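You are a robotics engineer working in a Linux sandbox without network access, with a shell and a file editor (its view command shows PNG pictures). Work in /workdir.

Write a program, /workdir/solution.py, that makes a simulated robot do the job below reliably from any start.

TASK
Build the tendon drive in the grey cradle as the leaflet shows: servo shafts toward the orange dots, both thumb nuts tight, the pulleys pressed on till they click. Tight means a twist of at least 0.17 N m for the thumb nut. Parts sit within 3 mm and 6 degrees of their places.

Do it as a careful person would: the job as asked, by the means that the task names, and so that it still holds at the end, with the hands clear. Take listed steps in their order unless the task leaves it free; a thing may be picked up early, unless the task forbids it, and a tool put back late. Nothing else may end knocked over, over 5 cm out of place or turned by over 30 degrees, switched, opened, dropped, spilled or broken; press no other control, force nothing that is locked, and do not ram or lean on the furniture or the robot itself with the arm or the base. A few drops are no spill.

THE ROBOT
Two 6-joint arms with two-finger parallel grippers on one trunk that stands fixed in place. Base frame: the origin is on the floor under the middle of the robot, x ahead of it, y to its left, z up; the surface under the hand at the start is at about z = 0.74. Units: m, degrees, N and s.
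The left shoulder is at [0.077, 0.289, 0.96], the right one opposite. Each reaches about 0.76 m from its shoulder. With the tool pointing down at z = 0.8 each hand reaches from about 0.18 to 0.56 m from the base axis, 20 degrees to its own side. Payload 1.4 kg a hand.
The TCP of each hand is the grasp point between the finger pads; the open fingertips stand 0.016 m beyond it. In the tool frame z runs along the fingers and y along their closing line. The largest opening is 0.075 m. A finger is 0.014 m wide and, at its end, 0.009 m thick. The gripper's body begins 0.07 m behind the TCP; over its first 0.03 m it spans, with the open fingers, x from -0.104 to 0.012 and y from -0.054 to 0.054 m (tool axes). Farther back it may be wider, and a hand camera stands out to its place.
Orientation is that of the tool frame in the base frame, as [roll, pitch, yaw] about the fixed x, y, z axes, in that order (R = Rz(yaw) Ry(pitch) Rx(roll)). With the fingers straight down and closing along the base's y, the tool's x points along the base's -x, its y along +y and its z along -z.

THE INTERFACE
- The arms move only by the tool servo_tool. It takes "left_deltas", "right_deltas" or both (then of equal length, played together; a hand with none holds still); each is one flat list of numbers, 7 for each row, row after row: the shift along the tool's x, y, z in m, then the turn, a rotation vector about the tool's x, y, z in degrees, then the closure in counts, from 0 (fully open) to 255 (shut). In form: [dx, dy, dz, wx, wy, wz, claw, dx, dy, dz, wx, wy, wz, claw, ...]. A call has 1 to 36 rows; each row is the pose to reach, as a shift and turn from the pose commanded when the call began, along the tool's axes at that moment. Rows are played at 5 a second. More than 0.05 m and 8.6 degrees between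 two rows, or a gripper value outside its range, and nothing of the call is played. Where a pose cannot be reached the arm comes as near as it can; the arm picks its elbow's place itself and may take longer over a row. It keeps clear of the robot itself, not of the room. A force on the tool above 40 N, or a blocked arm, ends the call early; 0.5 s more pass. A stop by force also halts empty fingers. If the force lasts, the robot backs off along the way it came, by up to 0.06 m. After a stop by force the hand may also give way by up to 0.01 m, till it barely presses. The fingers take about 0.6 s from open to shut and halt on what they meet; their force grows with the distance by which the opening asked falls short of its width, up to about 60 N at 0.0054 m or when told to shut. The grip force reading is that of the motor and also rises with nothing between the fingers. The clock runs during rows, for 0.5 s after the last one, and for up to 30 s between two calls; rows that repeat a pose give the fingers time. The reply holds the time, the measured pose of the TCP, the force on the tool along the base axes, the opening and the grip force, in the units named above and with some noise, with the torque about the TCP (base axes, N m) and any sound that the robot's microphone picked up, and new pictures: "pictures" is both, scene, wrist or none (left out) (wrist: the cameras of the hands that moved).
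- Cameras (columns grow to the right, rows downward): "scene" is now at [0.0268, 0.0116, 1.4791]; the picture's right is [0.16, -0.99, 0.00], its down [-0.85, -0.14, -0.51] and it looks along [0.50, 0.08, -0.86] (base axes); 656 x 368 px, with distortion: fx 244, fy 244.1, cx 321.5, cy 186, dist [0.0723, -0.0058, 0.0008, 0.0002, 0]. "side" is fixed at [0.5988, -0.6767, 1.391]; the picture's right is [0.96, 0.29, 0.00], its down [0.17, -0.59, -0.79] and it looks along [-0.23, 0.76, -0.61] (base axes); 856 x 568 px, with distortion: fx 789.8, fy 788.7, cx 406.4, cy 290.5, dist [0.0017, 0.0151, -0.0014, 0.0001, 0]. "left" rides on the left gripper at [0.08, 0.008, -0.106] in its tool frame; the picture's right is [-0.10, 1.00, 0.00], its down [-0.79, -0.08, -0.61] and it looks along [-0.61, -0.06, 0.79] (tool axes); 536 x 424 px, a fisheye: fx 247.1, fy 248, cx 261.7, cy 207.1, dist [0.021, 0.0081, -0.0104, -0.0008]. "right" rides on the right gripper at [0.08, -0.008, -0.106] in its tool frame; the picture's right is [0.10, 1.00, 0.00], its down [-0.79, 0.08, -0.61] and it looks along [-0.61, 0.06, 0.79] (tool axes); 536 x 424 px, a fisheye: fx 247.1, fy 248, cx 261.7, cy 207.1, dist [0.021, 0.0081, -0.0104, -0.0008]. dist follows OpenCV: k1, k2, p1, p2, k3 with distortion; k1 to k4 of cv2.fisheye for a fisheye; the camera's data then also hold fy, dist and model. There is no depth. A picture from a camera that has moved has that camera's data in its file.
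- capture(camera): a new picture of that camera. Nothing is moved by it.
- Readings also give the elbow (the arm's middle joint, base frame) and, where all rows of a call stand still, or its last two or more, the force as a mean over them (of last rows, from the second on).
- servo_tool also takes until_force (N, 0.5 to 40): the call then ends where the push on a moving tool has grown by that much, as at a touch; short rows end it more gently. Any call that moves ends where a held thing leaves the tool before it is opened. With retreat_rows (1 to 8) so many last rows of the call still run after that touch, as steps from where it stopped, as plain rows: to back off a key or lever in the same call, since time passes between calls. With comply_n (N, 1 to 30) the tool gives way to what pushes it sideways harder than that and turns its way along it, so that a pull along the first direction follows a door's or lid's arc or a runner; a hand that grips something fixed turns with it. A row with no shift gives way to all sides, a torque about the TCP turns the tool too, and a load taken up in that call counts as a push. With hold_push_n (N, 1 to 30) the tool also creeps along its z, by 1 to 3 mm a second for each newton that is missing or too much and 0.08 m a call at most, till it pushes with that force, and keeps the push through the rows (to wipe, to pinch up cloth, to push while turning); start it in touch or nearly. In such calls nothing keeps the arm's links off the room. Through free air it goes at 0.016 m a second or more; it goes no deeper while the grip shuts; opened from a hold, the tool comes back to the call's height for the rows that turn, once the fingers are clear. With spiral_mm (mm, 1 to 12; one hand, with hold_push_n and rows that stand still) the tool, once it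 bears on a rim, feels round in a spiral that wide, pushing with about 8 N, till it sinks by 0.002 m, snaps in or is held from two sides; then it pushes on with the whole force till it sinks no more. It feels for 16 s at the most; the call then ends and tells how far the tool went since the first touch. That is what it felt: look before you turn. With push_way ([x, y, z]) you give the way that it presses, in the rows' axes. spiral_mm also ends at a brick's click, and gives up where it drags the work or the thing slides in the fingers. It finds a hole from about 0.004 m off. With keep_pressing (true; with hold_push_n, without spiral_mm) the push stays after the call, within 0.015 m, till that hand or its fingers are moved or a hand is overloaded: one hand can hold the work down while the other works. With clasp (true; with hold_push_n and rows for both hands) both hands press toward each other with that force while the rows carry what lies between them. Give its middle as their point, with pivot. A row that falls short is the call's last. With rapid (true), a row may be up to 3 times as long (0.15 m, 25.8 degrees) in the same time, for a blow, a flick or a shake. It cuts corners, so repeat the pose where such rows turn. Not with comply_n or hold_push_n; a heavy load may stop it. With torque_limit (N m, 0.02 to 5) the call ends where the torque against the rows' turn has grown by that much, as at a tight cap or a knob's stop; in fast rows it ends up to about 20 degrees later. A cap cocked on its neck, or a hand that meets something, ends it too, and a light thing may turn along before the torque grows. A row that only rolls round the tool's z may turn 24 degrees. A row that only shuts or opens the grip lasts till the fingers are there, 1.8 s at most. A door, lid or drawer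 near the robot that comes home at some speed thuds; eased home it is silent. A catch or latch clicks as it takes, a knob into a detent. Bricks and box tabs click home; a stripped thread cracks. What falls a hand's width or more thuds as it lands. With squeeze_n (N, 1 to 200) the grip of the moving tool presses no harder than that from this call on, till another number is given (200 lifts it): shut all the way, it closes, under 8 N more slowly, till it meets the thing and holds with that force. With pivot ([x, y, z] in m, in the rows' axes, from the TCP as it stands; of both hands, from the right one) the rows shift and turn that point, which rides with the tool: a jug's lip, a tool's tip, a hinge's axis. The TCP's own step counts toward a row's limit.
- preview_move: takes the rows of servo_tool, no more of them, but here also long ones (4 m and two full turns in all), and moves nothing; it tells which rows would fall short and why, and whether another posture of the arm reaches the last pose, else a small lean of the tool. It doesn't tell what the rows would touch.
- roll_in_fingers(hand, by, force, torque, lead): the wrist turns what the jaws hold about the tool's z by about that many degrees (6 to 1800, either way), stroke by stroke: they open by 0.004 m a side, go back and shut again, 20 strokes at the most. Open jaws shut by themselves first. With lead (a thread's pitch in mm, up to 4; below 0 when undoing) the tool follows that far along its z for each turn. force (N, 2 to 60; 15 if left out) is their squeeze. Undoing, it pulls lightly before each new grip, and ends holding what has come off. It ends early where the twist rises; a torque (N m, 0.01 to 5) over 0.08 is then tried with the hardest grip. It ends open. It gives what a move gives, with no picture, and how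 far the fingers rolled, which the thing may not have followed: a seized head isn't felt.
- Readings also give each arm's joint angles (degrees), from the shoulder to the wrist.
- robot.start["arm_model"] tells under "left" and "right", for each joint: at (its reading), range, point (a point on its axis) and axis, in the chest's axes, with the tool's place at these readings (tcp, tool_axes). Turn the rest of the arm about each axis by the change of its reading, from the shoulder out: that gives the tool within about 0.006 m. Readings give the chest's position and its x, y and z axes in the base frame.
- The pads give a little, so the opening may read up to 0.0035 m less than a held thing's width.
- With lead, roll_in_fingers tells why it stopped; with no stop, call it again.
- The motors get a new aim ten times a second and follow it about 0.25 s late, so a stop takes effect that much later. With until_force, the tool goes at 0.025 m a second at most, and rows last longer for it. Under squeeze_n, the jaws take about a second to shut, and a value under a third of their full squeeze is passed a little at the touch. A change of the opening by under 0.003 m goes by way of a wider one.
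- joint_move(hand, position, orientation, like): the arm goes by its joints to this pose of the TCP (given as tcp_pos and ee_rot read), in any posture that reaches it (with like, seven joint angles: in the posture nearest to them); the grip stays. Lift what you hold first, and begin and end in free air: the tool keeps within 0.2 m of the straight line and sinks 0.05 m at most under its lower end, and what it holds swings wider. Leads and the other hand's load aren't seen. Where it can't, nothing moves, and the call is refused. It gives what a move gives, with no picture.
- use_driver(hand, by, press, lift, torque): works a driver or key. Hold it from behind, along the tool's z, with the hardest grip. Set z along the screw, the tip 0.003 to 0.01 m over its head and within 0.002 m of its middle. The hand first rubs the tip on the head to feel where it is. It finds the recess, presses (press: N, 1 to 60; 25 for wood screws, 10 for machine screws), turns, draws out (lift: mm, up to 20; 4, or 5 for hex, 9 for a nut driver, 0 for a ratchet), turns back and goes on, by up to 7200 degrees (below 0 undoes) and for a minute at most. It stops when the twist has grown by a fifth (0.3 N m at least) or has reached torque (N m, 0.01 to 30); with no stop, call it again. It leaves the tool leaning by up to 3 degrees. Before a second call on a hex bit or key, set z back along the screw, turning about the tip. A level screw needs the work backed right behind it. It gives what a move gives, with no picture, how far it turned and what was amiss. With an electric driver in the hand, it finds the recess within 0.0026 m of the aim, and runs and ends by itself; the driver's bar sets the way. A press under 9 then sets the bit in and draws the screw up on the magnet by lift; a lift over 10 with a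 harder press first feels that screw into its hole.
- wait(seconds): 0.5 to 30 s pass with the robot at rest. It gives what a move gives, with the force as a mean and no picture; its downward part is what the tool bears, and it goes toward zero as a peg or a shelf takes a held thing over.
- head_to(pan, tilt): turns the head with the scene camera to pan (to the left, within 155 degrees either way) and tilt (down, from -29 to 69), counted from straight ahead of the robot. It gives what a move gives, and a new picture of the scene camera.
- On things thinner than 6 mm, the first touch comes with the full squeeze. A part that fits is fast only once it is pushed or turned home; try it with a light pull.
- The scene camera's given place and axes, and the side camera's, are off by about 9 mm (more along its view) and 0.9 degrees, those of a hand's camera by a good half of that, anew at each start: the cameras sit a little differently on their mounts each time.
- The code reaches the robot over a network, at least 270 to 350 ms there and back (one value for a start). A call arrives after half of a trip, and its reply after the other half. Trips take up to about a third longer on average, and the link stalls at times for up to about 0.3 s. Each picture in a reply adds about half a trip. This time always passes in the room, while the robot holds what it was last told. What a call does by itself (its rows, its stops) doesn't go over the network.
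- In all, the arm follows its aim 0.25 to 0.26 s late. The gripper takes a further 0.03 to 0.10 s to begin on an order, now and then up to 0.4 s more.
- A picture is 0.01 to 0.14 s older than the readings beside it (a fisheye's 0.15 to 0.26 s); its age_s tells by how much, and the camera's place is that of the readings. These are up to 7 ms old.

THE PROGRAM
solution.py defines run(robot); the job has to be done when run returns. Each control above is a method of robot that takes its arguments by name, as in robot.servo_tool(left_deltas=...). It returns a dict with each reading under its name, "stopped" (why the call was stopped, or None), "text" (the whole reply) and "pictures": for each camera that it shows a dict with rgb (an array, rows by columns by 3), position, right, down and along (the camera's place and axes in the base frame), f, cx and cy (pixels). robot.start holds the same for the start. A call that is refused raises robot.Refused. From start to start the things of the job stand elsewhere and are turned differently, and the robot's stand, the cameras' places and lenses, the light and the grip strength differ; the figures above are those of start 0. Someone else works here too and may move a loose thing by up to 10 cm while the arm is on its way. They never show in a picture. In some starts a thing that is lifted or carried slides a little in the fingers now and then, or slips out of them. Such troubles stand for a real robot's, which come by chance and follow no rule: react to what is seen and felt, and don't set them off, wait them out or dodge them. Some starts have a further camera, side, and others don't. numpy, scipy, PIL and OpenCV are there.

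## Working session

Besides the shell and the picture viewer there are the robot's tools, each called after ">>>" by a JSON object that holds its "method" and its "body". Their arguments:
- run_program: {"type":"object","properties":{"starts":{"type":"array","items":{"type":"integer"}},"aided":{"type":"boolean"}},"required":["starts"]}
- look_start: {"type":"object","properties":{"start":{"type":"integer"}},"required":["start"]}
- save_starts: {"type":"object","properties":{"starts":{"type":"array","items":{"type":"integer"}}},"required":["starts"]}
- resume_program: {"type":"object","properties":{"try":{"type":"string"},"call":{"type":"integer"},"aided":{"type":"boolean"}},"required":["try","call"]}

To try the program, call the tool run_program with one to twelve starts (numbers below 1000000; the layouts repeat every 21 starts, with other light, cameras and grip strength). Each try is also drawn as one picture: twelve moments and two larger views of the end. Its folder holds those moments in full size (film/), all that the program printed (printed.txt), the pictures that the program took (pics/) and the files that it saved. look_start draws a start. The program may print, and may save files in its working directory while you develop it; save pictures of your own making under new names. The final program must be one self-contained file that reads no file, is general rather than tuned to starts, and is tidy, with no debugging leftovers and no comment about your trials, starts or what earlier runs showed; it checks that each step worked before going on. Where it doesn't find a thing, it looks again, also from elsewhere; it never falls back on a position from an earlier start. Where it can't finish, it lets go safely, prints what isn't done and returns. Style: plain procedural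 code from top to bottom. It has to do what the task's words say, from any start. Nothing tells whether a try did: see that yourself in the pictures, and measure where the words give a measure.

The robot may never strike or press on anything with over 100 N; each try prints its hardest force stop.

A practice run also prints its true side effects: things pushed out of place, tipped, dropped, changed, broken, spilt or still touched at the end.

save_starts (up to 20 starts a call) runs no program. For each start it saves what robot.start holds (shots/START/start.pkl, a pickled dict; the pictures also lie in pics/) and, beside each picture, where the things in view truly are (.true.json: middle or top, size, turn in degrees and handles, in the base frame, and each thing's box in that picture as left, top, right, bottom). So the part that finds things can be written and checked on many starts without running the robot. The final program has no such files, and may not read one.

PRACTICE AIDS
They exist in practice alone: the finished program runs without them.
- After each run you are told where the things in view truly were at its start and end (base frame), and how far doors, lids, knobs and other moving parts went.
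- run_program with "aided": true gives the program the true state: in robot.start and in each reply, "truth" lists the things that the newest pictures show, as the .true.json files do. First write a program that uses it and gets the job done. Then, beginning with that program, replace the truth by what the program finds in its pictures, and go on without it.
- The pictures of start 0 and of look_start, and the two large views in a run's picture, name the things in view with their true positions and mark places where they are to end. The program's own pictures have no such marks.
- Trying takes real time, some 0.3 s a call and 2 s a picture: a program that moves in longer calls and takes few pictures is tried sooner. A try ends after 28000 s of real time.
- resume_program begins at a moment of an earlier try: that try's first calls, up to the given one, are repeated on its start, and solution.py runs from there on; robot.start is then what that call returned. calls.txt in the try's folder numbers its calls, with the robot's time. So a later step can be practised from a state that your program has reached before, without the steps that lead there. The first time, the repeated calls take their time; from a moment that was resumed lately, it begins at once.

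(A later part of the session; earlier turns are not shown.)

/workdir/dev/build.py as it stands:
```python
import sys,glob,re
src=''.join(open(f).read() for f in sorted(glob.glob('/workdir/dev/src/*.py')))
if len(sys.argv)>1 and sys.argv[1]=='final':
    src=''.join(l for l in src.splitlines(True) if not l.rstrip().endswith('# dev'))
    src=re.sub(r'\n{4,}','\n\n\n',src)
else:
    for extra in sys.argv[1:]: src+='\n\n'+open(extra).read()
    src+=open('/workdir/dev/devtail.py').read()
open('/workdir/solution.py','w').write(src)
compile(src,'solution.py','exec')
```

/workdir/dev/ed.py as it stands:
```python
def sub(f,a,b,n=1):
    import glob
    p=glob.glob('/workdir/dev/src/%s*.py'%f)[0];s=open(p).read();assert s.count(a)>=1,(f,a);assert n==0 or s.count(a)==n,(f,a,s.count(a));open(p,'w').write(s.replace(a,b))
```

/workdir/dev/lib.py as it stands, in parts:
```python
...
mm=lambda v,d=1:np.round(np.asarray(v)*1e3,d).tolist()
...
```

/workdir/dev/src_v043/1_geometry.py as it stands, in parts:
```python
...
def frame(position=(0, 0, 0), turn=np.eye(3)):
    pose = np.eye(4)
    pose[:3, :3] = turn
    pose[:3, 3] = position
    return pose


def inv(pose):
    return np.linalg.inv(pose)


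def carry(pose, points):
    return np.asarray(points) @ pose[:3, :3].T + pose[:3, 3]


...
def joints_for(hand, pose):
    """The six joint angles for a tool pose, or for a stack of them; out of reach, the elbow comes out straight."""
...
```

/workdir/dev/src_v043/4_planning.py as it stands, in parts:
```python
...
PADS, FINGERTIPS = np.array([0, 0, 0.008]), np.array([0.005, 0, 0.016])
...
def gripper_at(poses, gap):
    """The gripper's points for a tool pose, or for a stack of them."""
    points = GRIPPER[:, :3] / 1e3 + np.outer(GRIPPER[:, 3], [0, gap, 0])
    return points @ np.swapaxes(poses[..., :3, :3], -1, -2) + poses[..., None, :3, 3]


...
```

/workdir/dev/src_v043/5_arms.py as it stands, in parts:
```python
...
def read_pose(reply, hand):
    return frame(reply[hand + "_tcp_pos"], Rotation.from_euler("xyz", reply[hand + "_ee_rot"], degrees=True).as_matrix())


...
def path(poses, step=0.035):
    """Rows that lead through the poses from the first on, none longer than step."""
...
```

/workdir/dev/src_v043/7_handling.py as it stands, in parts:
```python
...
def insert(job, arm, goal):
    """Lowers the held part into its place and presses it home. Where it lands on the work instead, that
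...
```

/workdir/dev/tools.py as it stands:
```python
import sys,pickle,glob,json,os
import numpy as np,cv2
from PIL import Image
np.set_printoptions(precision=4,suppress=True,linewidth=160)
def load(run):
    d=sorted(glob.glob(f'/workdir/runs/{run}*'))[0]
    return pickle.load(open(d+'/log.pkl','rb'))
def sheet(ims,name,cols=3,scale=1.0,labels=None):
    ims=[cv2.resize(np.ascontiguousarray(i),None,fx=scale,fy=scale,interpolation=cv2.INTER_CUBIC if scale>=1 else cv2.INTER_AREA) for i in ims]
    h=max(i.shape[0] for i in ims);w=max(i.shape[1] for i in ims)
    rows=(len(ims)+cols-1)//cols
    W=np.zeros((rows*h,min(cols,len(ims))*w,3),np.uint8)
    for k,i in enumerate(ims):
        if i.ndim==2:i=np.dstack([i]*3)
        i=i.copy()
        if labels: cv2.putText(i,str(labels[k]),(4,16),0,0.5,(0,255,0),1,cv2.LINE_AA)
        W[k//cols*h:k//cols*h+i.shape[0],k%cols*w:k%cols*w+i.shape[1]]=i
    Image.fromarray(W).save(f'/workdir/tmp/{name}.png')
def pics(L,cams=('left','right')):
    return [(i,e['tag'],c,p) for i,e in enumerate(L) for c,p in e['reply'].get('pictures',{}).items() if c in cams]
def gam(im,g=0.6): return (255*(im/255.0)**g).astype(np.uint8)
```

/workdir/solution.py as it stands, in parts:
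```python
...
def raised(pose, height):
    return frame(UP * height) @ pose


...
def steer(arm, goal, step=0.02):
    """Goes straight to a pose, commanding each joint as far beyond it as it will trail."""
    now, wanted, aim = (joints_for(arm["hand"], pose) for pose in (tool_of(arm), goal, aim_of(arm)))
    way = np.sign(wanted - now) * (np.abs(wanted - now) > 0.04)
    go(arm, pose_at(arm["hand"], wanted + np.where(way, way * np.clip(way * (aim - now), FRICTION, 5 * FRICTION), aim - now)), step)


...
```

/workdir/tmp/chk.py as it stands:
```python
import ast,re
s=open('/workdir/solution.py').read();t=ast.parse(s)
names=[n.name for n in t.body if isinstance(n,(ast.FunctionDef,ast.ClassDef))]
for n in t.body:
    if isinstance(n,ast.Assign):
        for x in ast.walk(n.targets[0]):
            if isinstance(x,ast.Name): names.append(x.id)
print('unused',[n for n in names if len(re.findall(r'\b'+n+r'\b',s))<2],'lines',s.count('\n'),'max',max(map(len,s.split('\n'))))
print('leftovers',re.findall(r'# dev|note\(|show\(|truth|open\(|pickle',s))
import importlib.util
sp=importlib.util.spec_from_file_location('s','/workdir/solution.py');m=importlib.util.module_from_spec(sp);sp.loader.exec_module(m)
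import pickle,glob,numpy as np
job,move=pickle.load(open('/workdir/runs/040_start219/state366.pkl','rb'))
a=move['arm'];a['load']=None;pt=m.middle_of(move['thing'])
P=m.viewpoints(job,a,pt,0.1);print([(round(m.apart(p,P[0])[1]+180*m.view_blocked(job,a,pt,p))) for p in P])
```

View /workdir/runs/043_start256/film.png

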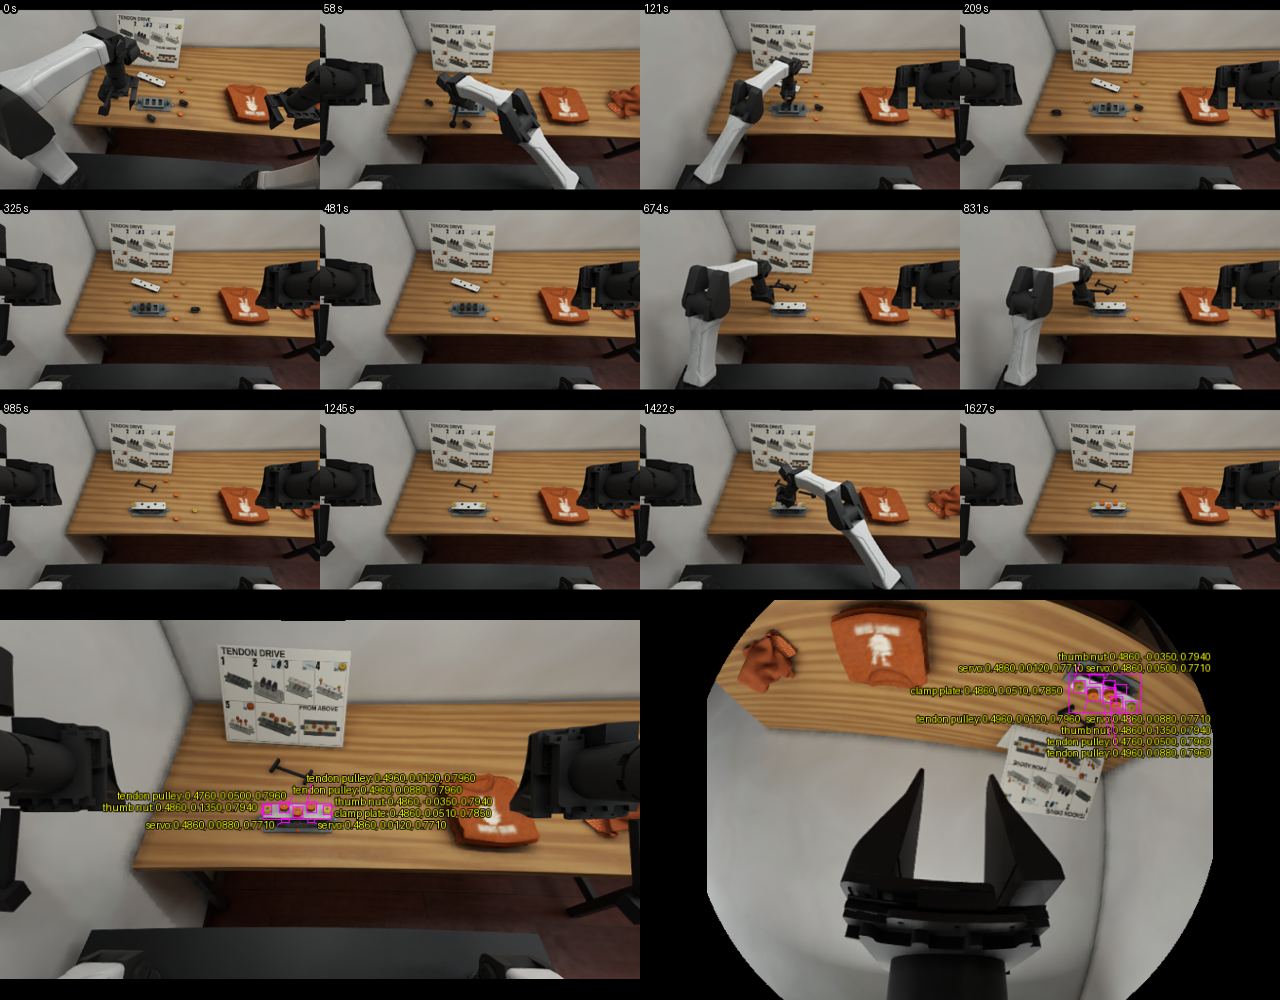

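```bash
cd /workdir; cat > tmp/t90.py <<'EOF'
import sys;sys.path.insert(0,'/workdir/dev')
from tools import *
def go(names,out):
    ims=[gam(np.array(Image.open(f'/workdir/runs/043_start{s}/pics/{n}.png').convert('RGB')),0.8) for s,n in names]
    sheet(ims,out,4,0.75,[f'{s} {n}' for s,n in names])
go([(256,n) for n in '199_right 201_right 208_right 215_right 220_right 233_right 236_right 245_right'.split()]+[(255,n) for n in '215_right 217_right 223_right 233_right'.split()],'a')
go([(253,n) for n in '417_left 424_left 433_left 435_left 443_left 450_left 460_left 475_left 497_left 534_left 553_left 561_left 581_left 593_left 595_left 601_left'.split()],'b')
EOF
python3 tmp/t90.py; sed -n 165,205p runs/043_start256/calls.txt | tr '\n' ';'
```

```text
165 412.1 s servo_tool;166 413.3 s servo_tool;167 414.3 s servo_tool;168 432.2 s servo_tool;169 433.2 s servo_tool;170 434.9 s servo_tool;171 436.0 s servo_tool;172 437.2 s servo_tool;173 438.6 s servo_tool;174 440.0 s servo_tool;175 441.0 s servo_tool;176 443.0 s servo_tool;177 444.2 s servo_tool;178 445.4 s servo_tool;179 447.0 s servo_tool;180 448.8 s servo_tool;181 452.5 s servo_tool;182 453.5 s servo_tool;183 455.5 s servo_tool;184 457.1 s servo_tool;185 461.1 s servo_tool;186 462.0 s servo_tool;187 464.0 s servo_tool;188 465.6 s servo_tool;189 468.4 s servo_tool;190 469.6 s servo_tool;191 470.9 s servo_tool;192 472.5 s servo_tool;193 477.4 s servo_tool;194 478.8 s servo_tool;195 479.8 s joint_move;196 481.1 s head_to;197 501.8 s servo_tool;198 503.0 s servo_tool;199 504.0 s servo_tool;200 524.9 s servo_tool;201 525.9 s servo_tool;202 527.6 s servo_tool;203 529.0 s servo_tool;204 530.1 s servo_tool;205 531.4 s servo_tool;
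```

View /workdir/tmp/a.png

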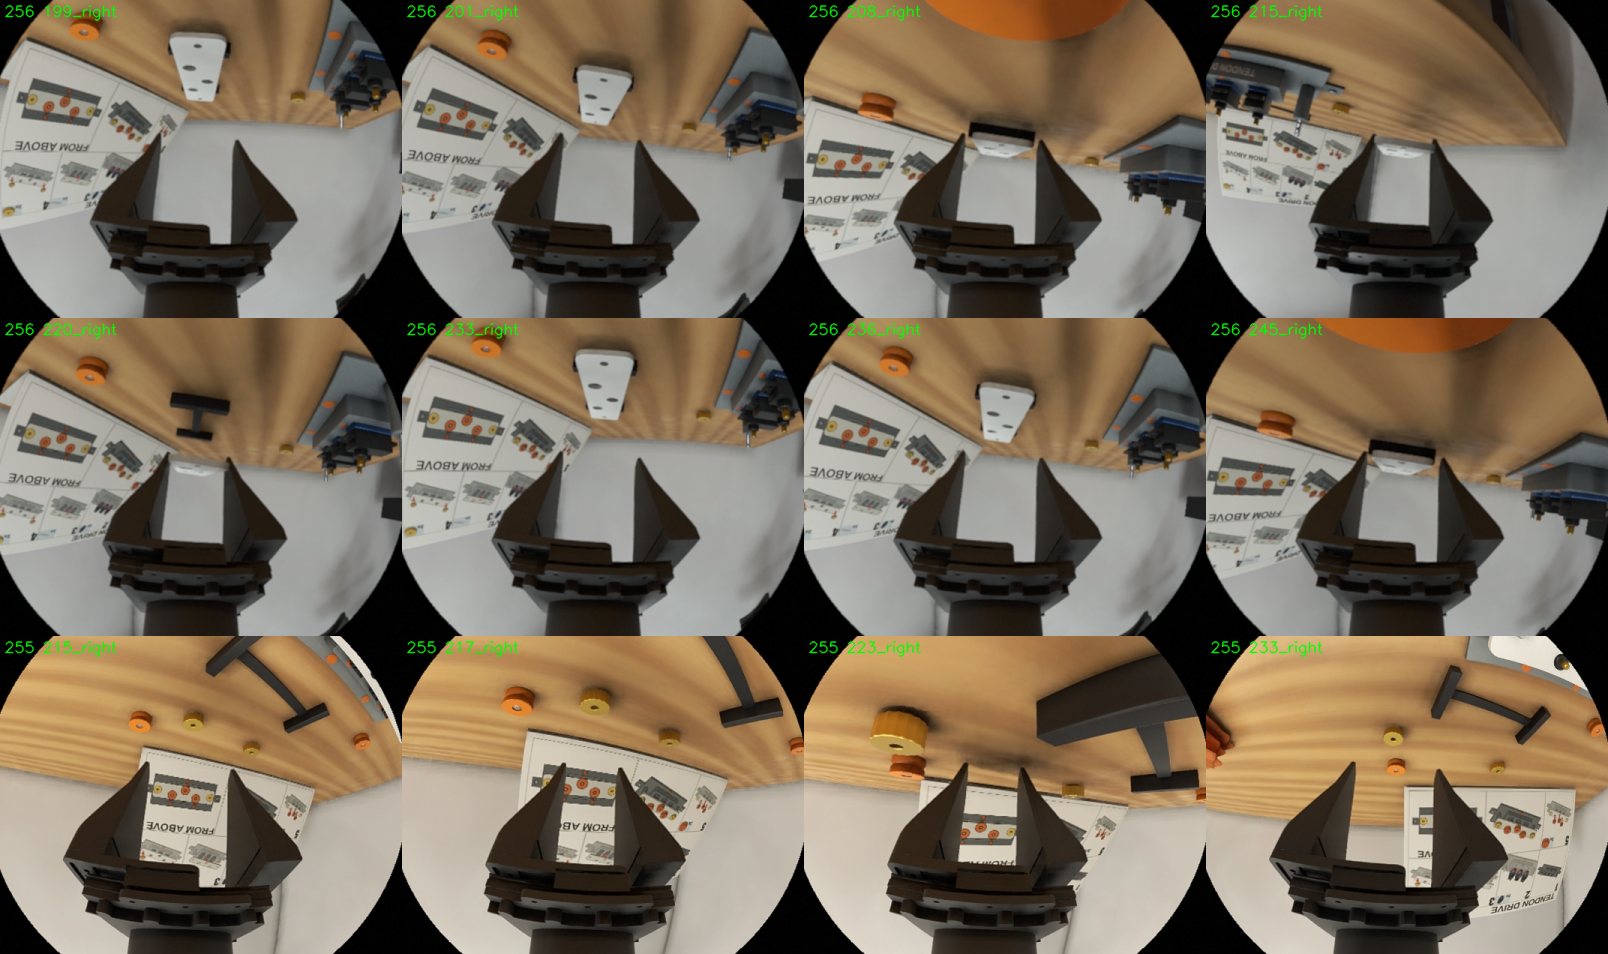

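View /workdir/tmp/b.png

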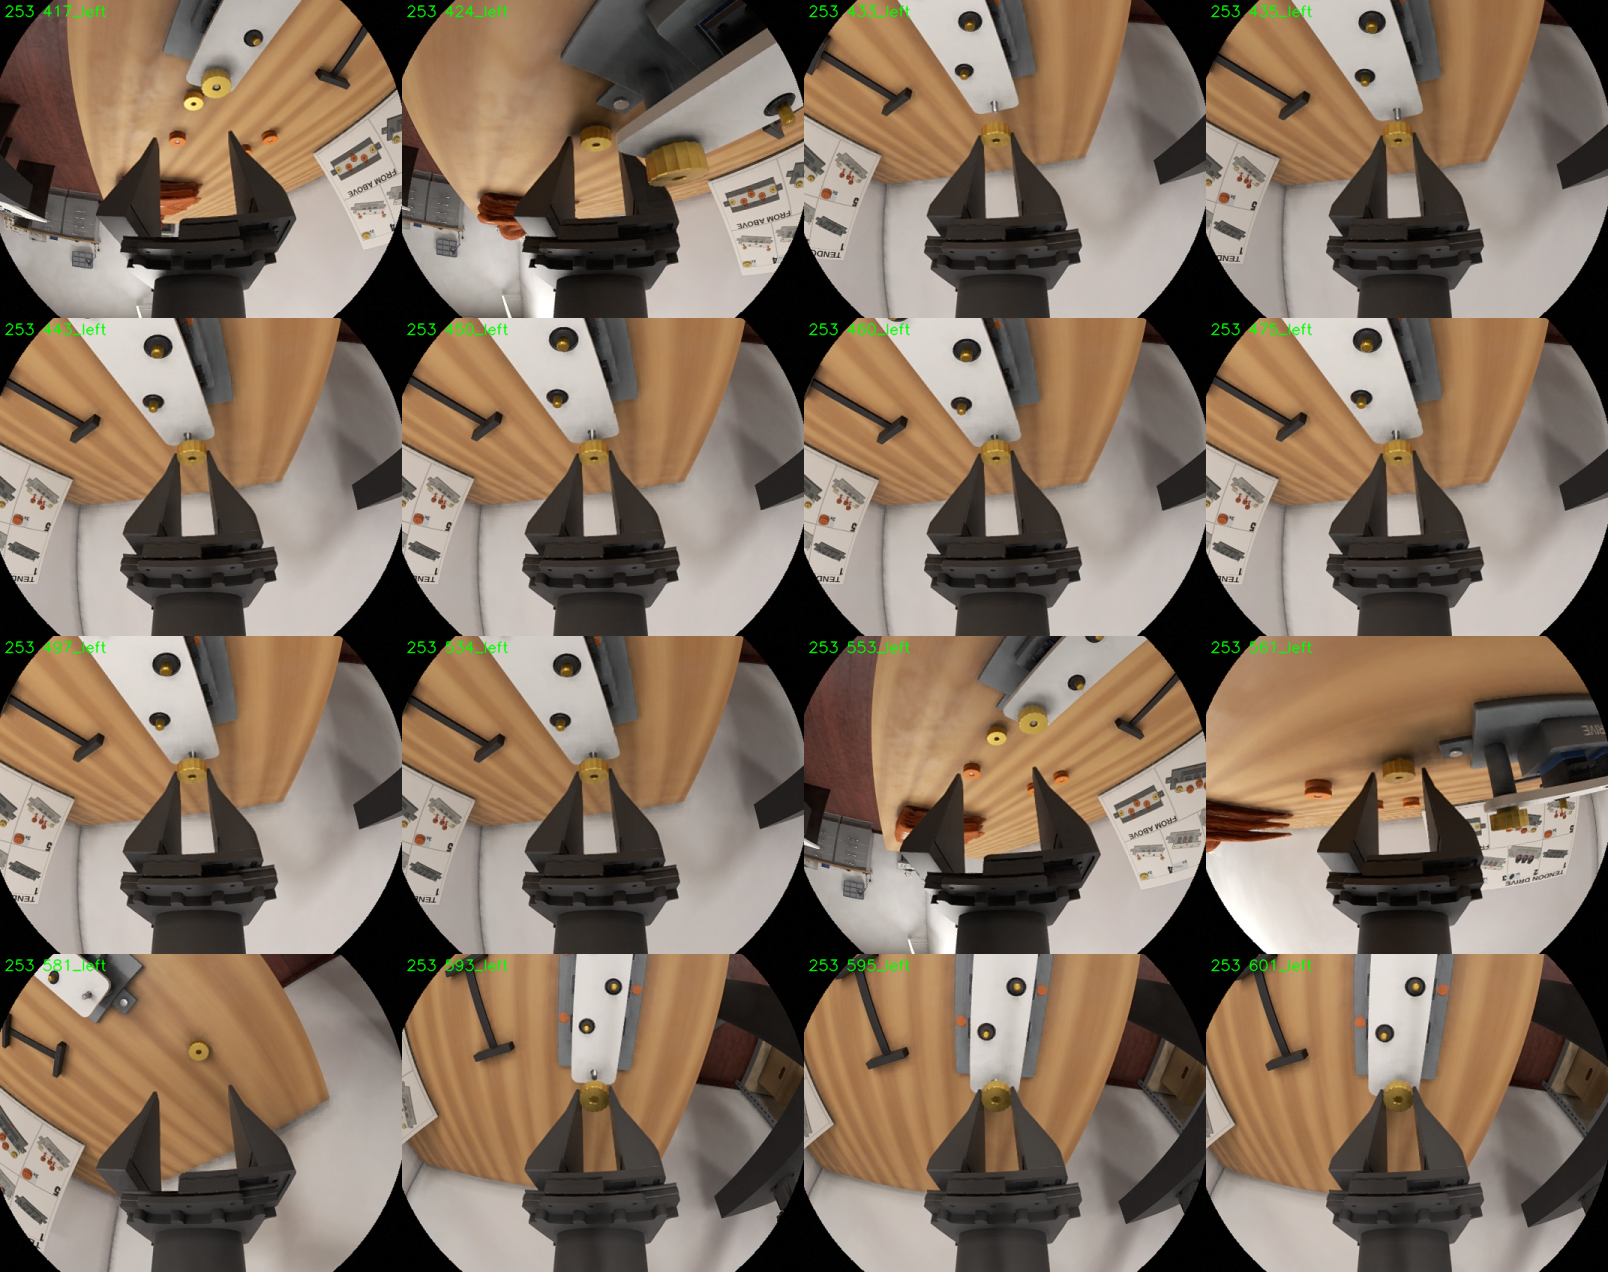

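```bash
cd /workdir; cat > tmp/t92.py <<'EOF'
import sys;sys.path.insert(0,'/workdir/dev')
from lib import *
d='/workdir/runs/043_start256/pics/'
def cam(n):
    j=json.load(open(d+n+'.json'));return frame(j['position'],np.column_stack([j['right'],j['down'],j['along']]))
mount=frame([0.08,-0.008,-0.106],Rotation.from_matrix(np.column_stack([[0.10,1.0,0],[-0.79,0.08,-0.61],[-0.61,0.06,0.79]])).as_matrix())
for n in '208_right 215_right 220_right 245_right 253_right'.split():
    t=cam(n)@inv(mount);print(n,mm(t[:3,3],0),'z',t[:3,2].round(2),'joints',joints_for('right',t).round(0))
    P=gripper_at(t,0.047);print('   gripper x',mm(P[:,0].min(),0),'low',mm(P[:,2].min(),0), 'wrist',mm(carry(t,[-0.044,0,-0.1663]),0),'cam',mm(cam(n)[:3,3],0))
ims=[gam(np.array(Image.open(d+n+'.png').convert('RGB')),0.8) for n in ('215_right','253_right','230_scene','264_scene')]
sheet(ims,'a',2,1.2,['215','253','230','264'])
EOF
python3 tmp/t92.py; sed -n 205,235p runs/043_start256/calls.txt | tr '\n' ';'
```

```text
208_right [633.0, -4.0, 767.0] z [ 0.32  0.7  -0.64] joints [ 21.  76.  41.  22.  57. -32.]
   gripper x 541.0 low 751.0 wrist [592.0, -96.0, 907.0] cam [586.0, -129.0, 773.0]
215_right [410.0, 211.0, 802.0] z [ 0.66  0.35 -0.67] joints [ 60.  61.  63.  13. 114.  22.]
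   gripper x 251.0 low 785.0 wrist [326.0, 168.0, 945.0] cam [298.0, 140.0, 813.0]
220_right [626.0, -11.0, 819.0] z [ 0.32  0.7  -0.64] joints [ 21.  68.  47.  25.  57. -32.]
   gripper x 533.0 low 803.0 wrist [584.0, -101.0, 959.0] cam [578.0, -134.0, 825.0]
245_right [633.0, -3.0, 767.0] z [ 0.32  0.7  -0.63] joints [ 21.  76.  42.  21.  57. -32.]
   gripper x 539.0 low 751.0 wrist [591.0, -95.0, 906.0] cam [586.0, -127.0, 772.0]
253_right [410.0, 212.0, 803.0] z [ 0.66  0.35 -0.67] joints [ 60.  61.  62.  13. 114.  22.]
   gripper x 251.0 low 786.0 wrist [326.0, 169.0, 947.0] cam [298.0, 141.0, 815.0]
205 531.4 s servo_tool;206 532.6 s servo_tool;207 533.8 s servo_tool;208 535.0 s servo_tool;209 536.8 s servo_tool;210 537.8 s servo_tool;211 539.9 s servo_tool;212 541.1 s servo_tool;213 542.3 s servo_tool;214 543.5 s servo_tool;215 545.1 s servo_tool;216 546.9 s servo_tool;217 550.6 s servo_tool;218 551.5 s servo_tool;219 553.5 s servo_tool;220 555.0 s servo_tool;221 558.0 s servo_tool;222 559.3 s servo_tool;223 560.7 s servo_tool;224 562.3 s servo_tool;225 567.2 s servo_tool;226 569.0 s servo_tool;227 570.0 s joint_move;228 571.2 s head_to;229 579.5 s servo_tool;230 580.5 s servo_tool;231 583.9 s servo_tool;232 584.9 s servo_tool;233 586.6 s servo_tool;234 588.6 s servo_tool;235 590.0 s servo_tool;
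```

View /workdir/tmp/a.png

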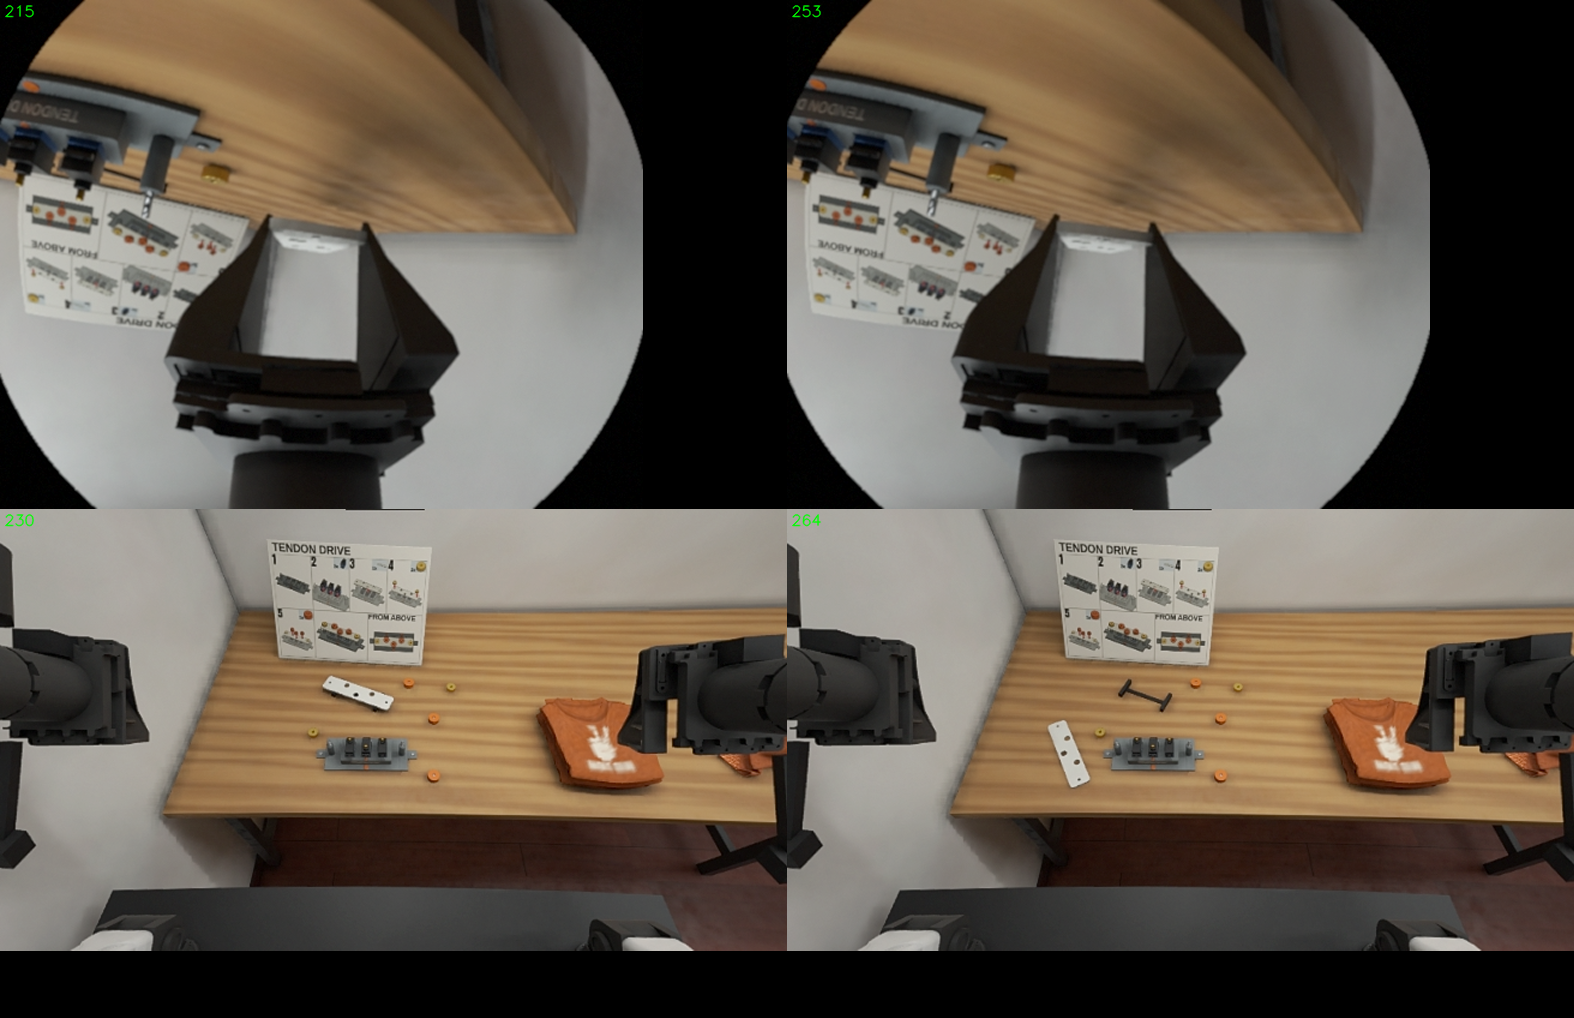

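```bash
cd /workdir; cat > tmp/t93.py <<'EOF'
import sys;sys.path.insert(0,'/workdir/dev')
from lib import *
rows=[]
for f in sorted(glob.glob('/workdir/runs/03[5-9]_*/notes.txt')+glob.glob('/workdir/runs/040_*/notes.txt')):
    d=os.path.dirname(f)
    if not os.path.exists(d+'/log.pkl'): continue
    L=open(f).read().split('\n');C=None
    for i,l in enumerate(L):
        if 'set down' in l:
            C=C or {e['call']:e for e in pickle.load(open(d+'/log.pkl','rb')) if 'call' in e}
            n=int(l.split()[0]);hand='left' if 'left_deltas' in C[n]['words'] else 'right'
            mv=[x for x in L[:i] if 'MOVE' in x][-1].split()[3]
            z=[C[k]['reply'][hand+'_tcp_pos'][2] for k in range(n-3,n+1)];F=[np.round(C[k]['reply'][hand+'_wrist_force']).tolist() for k in range(n-3,n+1)]
            rows.append((round((z[1]-z[3])*1e3,1),d[-12:],mv,hand,F,np.round(joints_for(hand,read_pose(C[n]['reply'],hand))).tolist()))
rows.sort()
print(len(rows),np.percentile([r[0] for r in rows],[0,5,25,50,75,100]))
for r in rows[:10]: print(r)
print()
for r in sorted(rows,key=lambda r:-np.linalg.norm(r[4][1]))[:10]: print(r)
EOF
python3 tmp/t93.py
```

```text
150 [ 0.     1.345  3.     5.55   7.35  13.5  ]
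(0.0, '035_start167', 'nut', 'right', [[0.0, -0.0, 1.0], [1.0, 0.0, 3.0], [-1.0, 0.0, 2.0], [-1.0, 0.0, 3.0]], [54.0, 49.0, 86.0, 25.0, 74.0, -47.0])
(0.8, '039_start190', 'servo', 'right', [[0.0, -1.0, -0.0], [-3.0, -4.0, 0.0], [-2.0, -4.0, 3.0], [-1.0, -2.0, 5.0]], [51.0, 63.0, 52.0, 64.0, 82.0, -66.0])
(0.9, '036_start182', 'servo', 'left', [[-2.0, 2.0, -0.0], [-9.0, 9.0, -0.0], [5.0, -4.0, -0.0], [1.0, -1.0, 4.0]], [46.0, 65.0, 49.0, 71.0, 87.0, -40.0])
(0.9, '040_start218', 'servo', 'left', [[-2.0, 0.0, 0.0], [-6.0, 0.0, 3.0], [-2.0, 1.0, 7.0], [0.0, 0.0, 8.0]], [4.0, 53.0, 73.0, 31.0, 89.0, -1.0])
(1.0, '035_start150', 'nut', 'left', [[0.0, 0.0, -1.0], [-0.0, 2.0, 1.0], [-2.0, 2.0, 3.0], [-1.0, 2.0, 4.0]], [51.0, 55.0, 88.0, -12.0, 63.0, -26.0])
(1.0, '039_start196', 'nut', 'right', [[-1.0, -0.0, 0.0], [-1.0, -2.0, 1.0], [-2.0, -3.0, 2.0], [0.0, -0.0, 4.0]], [55.0, 51.0, 94.0, -9.0, 62.0, -29.0])
(1.0, '040_start217', 'servo', 'left', [[-0.0, 0.0, 0.0], [5.0, -5.0, -0.0], [-0.0, -2.0, 4.0], [-1.0, -0.0, 5.0]], [49.0, 46.0, 86.0, 55.0, 85.0, -96.0])
(1.3, '039_start192', 'nut', 'right', [[0.0, 1.0, 1.0], [-5.0, -6.0, 3.0], [0.0, -1.0, 1.0], [1.0, 1.0, 5.0]], [50.0, 55.0, 85.0, -1.0, 68.0, -17.0])
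(1.4, '035_start154', 'nut', 'right', [[-1.0, -1.0, 1.0], [-0.0, -2.0, 0.0], [-2.0, -3.0, 2.0], [-2.0, -2.0, 4.0]], [55.0, 52.0, 94.0, -10.0, 62.0, -30.0])
(1.5, '039_start176', 'nut', 'left', [[-1.0, 2.0, 0.0], [-3.0, 5.0, 2.0], [-3.0, 3.0, 4.0], [-0.0, -0.0, 3.0]], [58.0, 71.0, 62.0, -7.0, 103.0, 9.0])

(0.9, '036_start182', 'servo', 'left', [[-2.0, 2.0, -0.0], [-9.0, 9.0, -0.0], [5.0, -4.0, -0.0], [1.0, -1.0, 4.0]], [46.0, 65.0, 49.0, 71.0, 87.0, -40.0])
(3.2, '036_start176', 'plate', 'right', [[-1.0, -2.0, 1.0], [-8.0, -9.0, 2.0], [0.0, 1.0, 2.0], [-2.0, -3.0, 7.0]], [44.0, 62.0, 73.0, 3.0, 59.0, -41.0])
(2.1, '/037_start87', 'pulley', 'right', [[-1.0, -2.0, 0.0], [-7.0, -8.0, 4.0], [-2.0, -2.0, 2.0], [-1.0, 1.0, 5.0]], [51.0, 58.0, 82.0, -5.0, 68.0, -13.0])
(3.0, '036_start169', 'pulley', 'right', [[-2.0, -1.0, 1.0], [-8.0, -7.0, 2.0], [-5.0, -7.0, 3.0], [2.0, 2.0, 4.0]], [48.0, 57.0, 76.0, 21.0, 64.0, -33.0])
(5.5, '039_start193', 'servo', 'right', [[-1.0, -2.0, 1.0], [8.0, 7.0, -1.0], [0.0, 2.0, 1.0], [-2.0, -1.0, 3.0]], [49.0, 59.0, 63.0, 59.0, 87.0, -66.0])
(3.8, '040_start214', 'plate', 'right', [[1.0, 0.0, -0.0], [7.0, 6.0, -2.0], [-1.0, -1.0, 2.0], [0.0, -0.0, 4.0]], [52.0, 66.0, 65.0, 4.0, 63.0, -25.0])
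(1.3, '039_start192', 'nut', 'right', [[0.0, 1.0, 1.0], [-5.0, -6.0, 3.0], [0.0, -1.0, 1.0], [1.0, 1.0, 5.0]], [50.0, 55.0, 85.0, -1.0, 68.0, -17.0])
(5.6, '035_start159', 'servo', 'left', [[0.0, 0.0, 0.0], [-7.0, 3.0, 2.0], [-2.0, 0.0, -0.0], [-4.0, 2.0, 4.0]], [31.0, 52.0, 84.0, 45.0, 39.0, -91.0])
(1.0, '040_start217', 'servo', 'left', [[-0.0, 0.0, 0.0], [5.0, -5.0, -0.0], [-0.0, -2.0, 4.0], [-1.0, -0.0, 5.0]], [49.0, 46.0, 86.0, 55.0, 85.0, -96.0])
(2.2, '036_start176', 'nut', 'left', [[-0.0, 2.0, 1.0], [-4.0, 5.0, 3.0], [-7.0, 10.0, 4.0], [1.0, -2.0, 4.0]], [58.0, 70.0, 64.0, -9.0, 103.0, 9.0])
```

```bash
cd /workdir; cat > tmp/t94.py <<'EOF'
import sys;sys.path.insert(0,'/workdir/dev')
from lib import *
d='/workdir/runs/043_start253/pics/'
def cam(n):
    j=json.load(open(d+n+'.json'));return frame(j['position'],np.column_stack([j['right'],j['down'],j['along']]))
mount=frame([0.08,0.008,-0.106],Rotation.from_matrix(np.column_stack([[-0.10,1.0,0],[-0.79,-0.08,-0.61],[-0.61,-0.06,0.79]])).as_matrix())
N='424 433 435 443 450 460 466 475 481 489 497 504 512 518 526 534 593 595 601'.split()
for n in N:
    t=cam(n+'_left')@inv(mount);print(n,mm(carry(t,PADS),1),'z',t[:3,2].round(2),'joints',joints_for('left',t).round(0))
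ims=[gam(np.array(Image.open(d+n+'_left.png').convert('RGB')),0.8)[120:220,205:315] for n in N[1:]]
sheet(ims,'a',6,2.4,N[1:])
EOF
python3 tmp/t94.py
```

```text
424 [498.2, -113.2, 754.0] z [ 0.28 -0.38 -0.88] joints [ 43.  74.  39.  39.  85. -13.]
433 [480.6, 129.8, 837.0] z [ 0.06  0.49 -0.87] joints [ 27.  56.  54.  82. 117. 105.]
435 [482.4, 134.7, 824.2] z [ 0.05  0.49 -0.87] joints [ 27.  56.  56.  79. 118. 105.]
443 [478.6, 134.5, 816.3] z [ 0.06  0.49 -0.87] joints [ 27.  56.  59.  77. 118. 105.]
450 [481.7, 137.4, 816.3] z [ 0.06  0.49 -0.87] joints [ 27.  56.  59.  76. 118. 104.]
460 [480.9, 131.7, 815.9] z [ 0.06  0.49 -0.87] joints [ 27.  56.  58.  77. 118. 105.]
466 [481.2, 133.1, 815.9] z [ 0.06  0.49 -0.87] joints [ 27.  56.  58.  77. 117. 104.]
475 [481.8, 137.4, 816.3] z [ 0.06  0.49 -0.87] joints [ 26.  56.  59.  76. 117. 104.]
481 [480.5, 130.3, 816.2] z [ 0.05  0.49 -0.87] joints [ 27.  57.  57.  78. 117. 105.]
489 [479.5, 132.5, 816.1] z [ 0.06  0.48 -0.88] joints [ 27.  56.  59.  76. 117. 104.]
497 [483.0, 133.3, 816.0] z [ 0.06  0.48 -0.88] joints [ 27.  56.  57.  77. 117. 104.]
504 [481.8, 138.9, 816.3] z [ 0.06  0.48 -0.88] joints [ 26.  55.  60.  75. 117. 104.]
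512 [480.5, 129.3, 816.2] z [ 0.05  0.48 -0.88] joints [ 27.  56.  57.  77. 117. 105.]
518 [480.5, 132.3, 816.1] z [ 0.06  0.48 -0.88] joints [ 27.  56.  58.  76. 117. 104.]
526 [479.6, 135.7, 816.0] z [ 0.05  0.48 -0.88] joints [ 26.  55.  59.  76. 117. 104.]
534 [481.4, 131.8, 816.2] z [ 0.05  0.48 -0.88] joints [ 27.  57.  57.  77. 117. 104.]
593 [481.4, 129.9, 835.5] z [-0.03 -0.01 -1.  ] joints [ 16.  43.  77.  61.  89. 112.]
595 [481.2, 129.9, 815.0] z [-0.04 -0.   -1.  ] joints [ 17.  45.  78.  59.  89. 112.]
601 [478.3, 131.1, 809.4] z [-0.03 -0.   -1.  ] joints [ 17.  44.  81.  56.  89. 112.]
```

View /workdir/tmp/a.png

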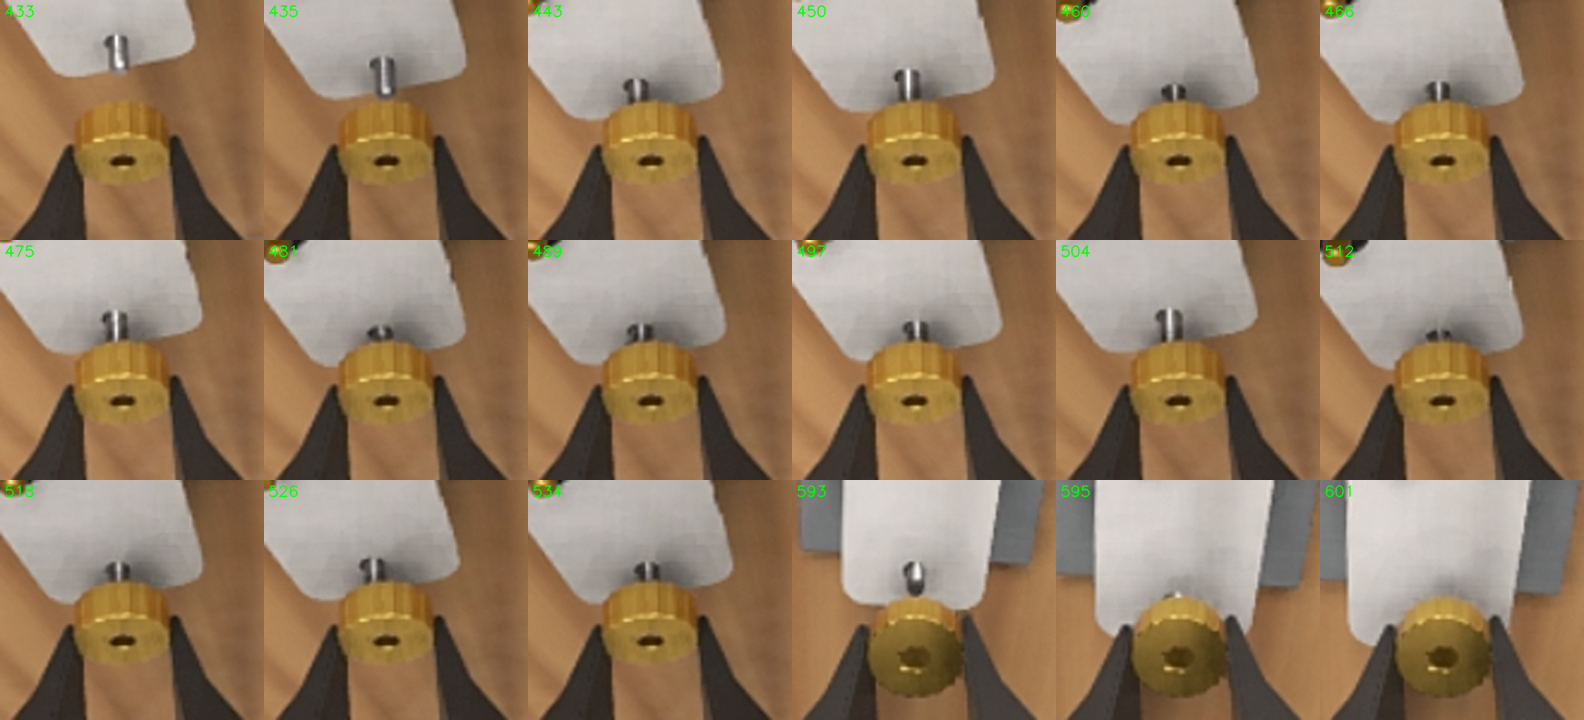

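```bash
cd /workdir; cp solution.py dev/solution_v043_final.py; python3 - <<'EOF'
import sys; sys.path.insert(0,'/workdir/dev')
from ed import sub
sub('7','''    steer(arm, raised(low, 0.008))
    steer(arm, low, 0.005)
''','''    steer(arm, raised(low, 0.016))
    steer(arm, low, 0.004)
''')
EOF
rm -rf dev/src_v044; cp -r dev/src dev/src_v044; python3 dev/build.py final; python3 tmp/chk.py; diff dev/solution_v043_final.py solution.py
```

```text
unused [] lines 1652 max 160
leftovers []
[0, 22, 32, 219, 50, 58, 66, 75, 85, 93, 102, 111, 120]
1415,1416c1415,1416
<     steer(arm, raised(low, 0.008))
<     steer(arm, low, 0.005)
---
>     steer(arm, raised(low, 0.016))
>     steer(arm, low, 0.004)
```

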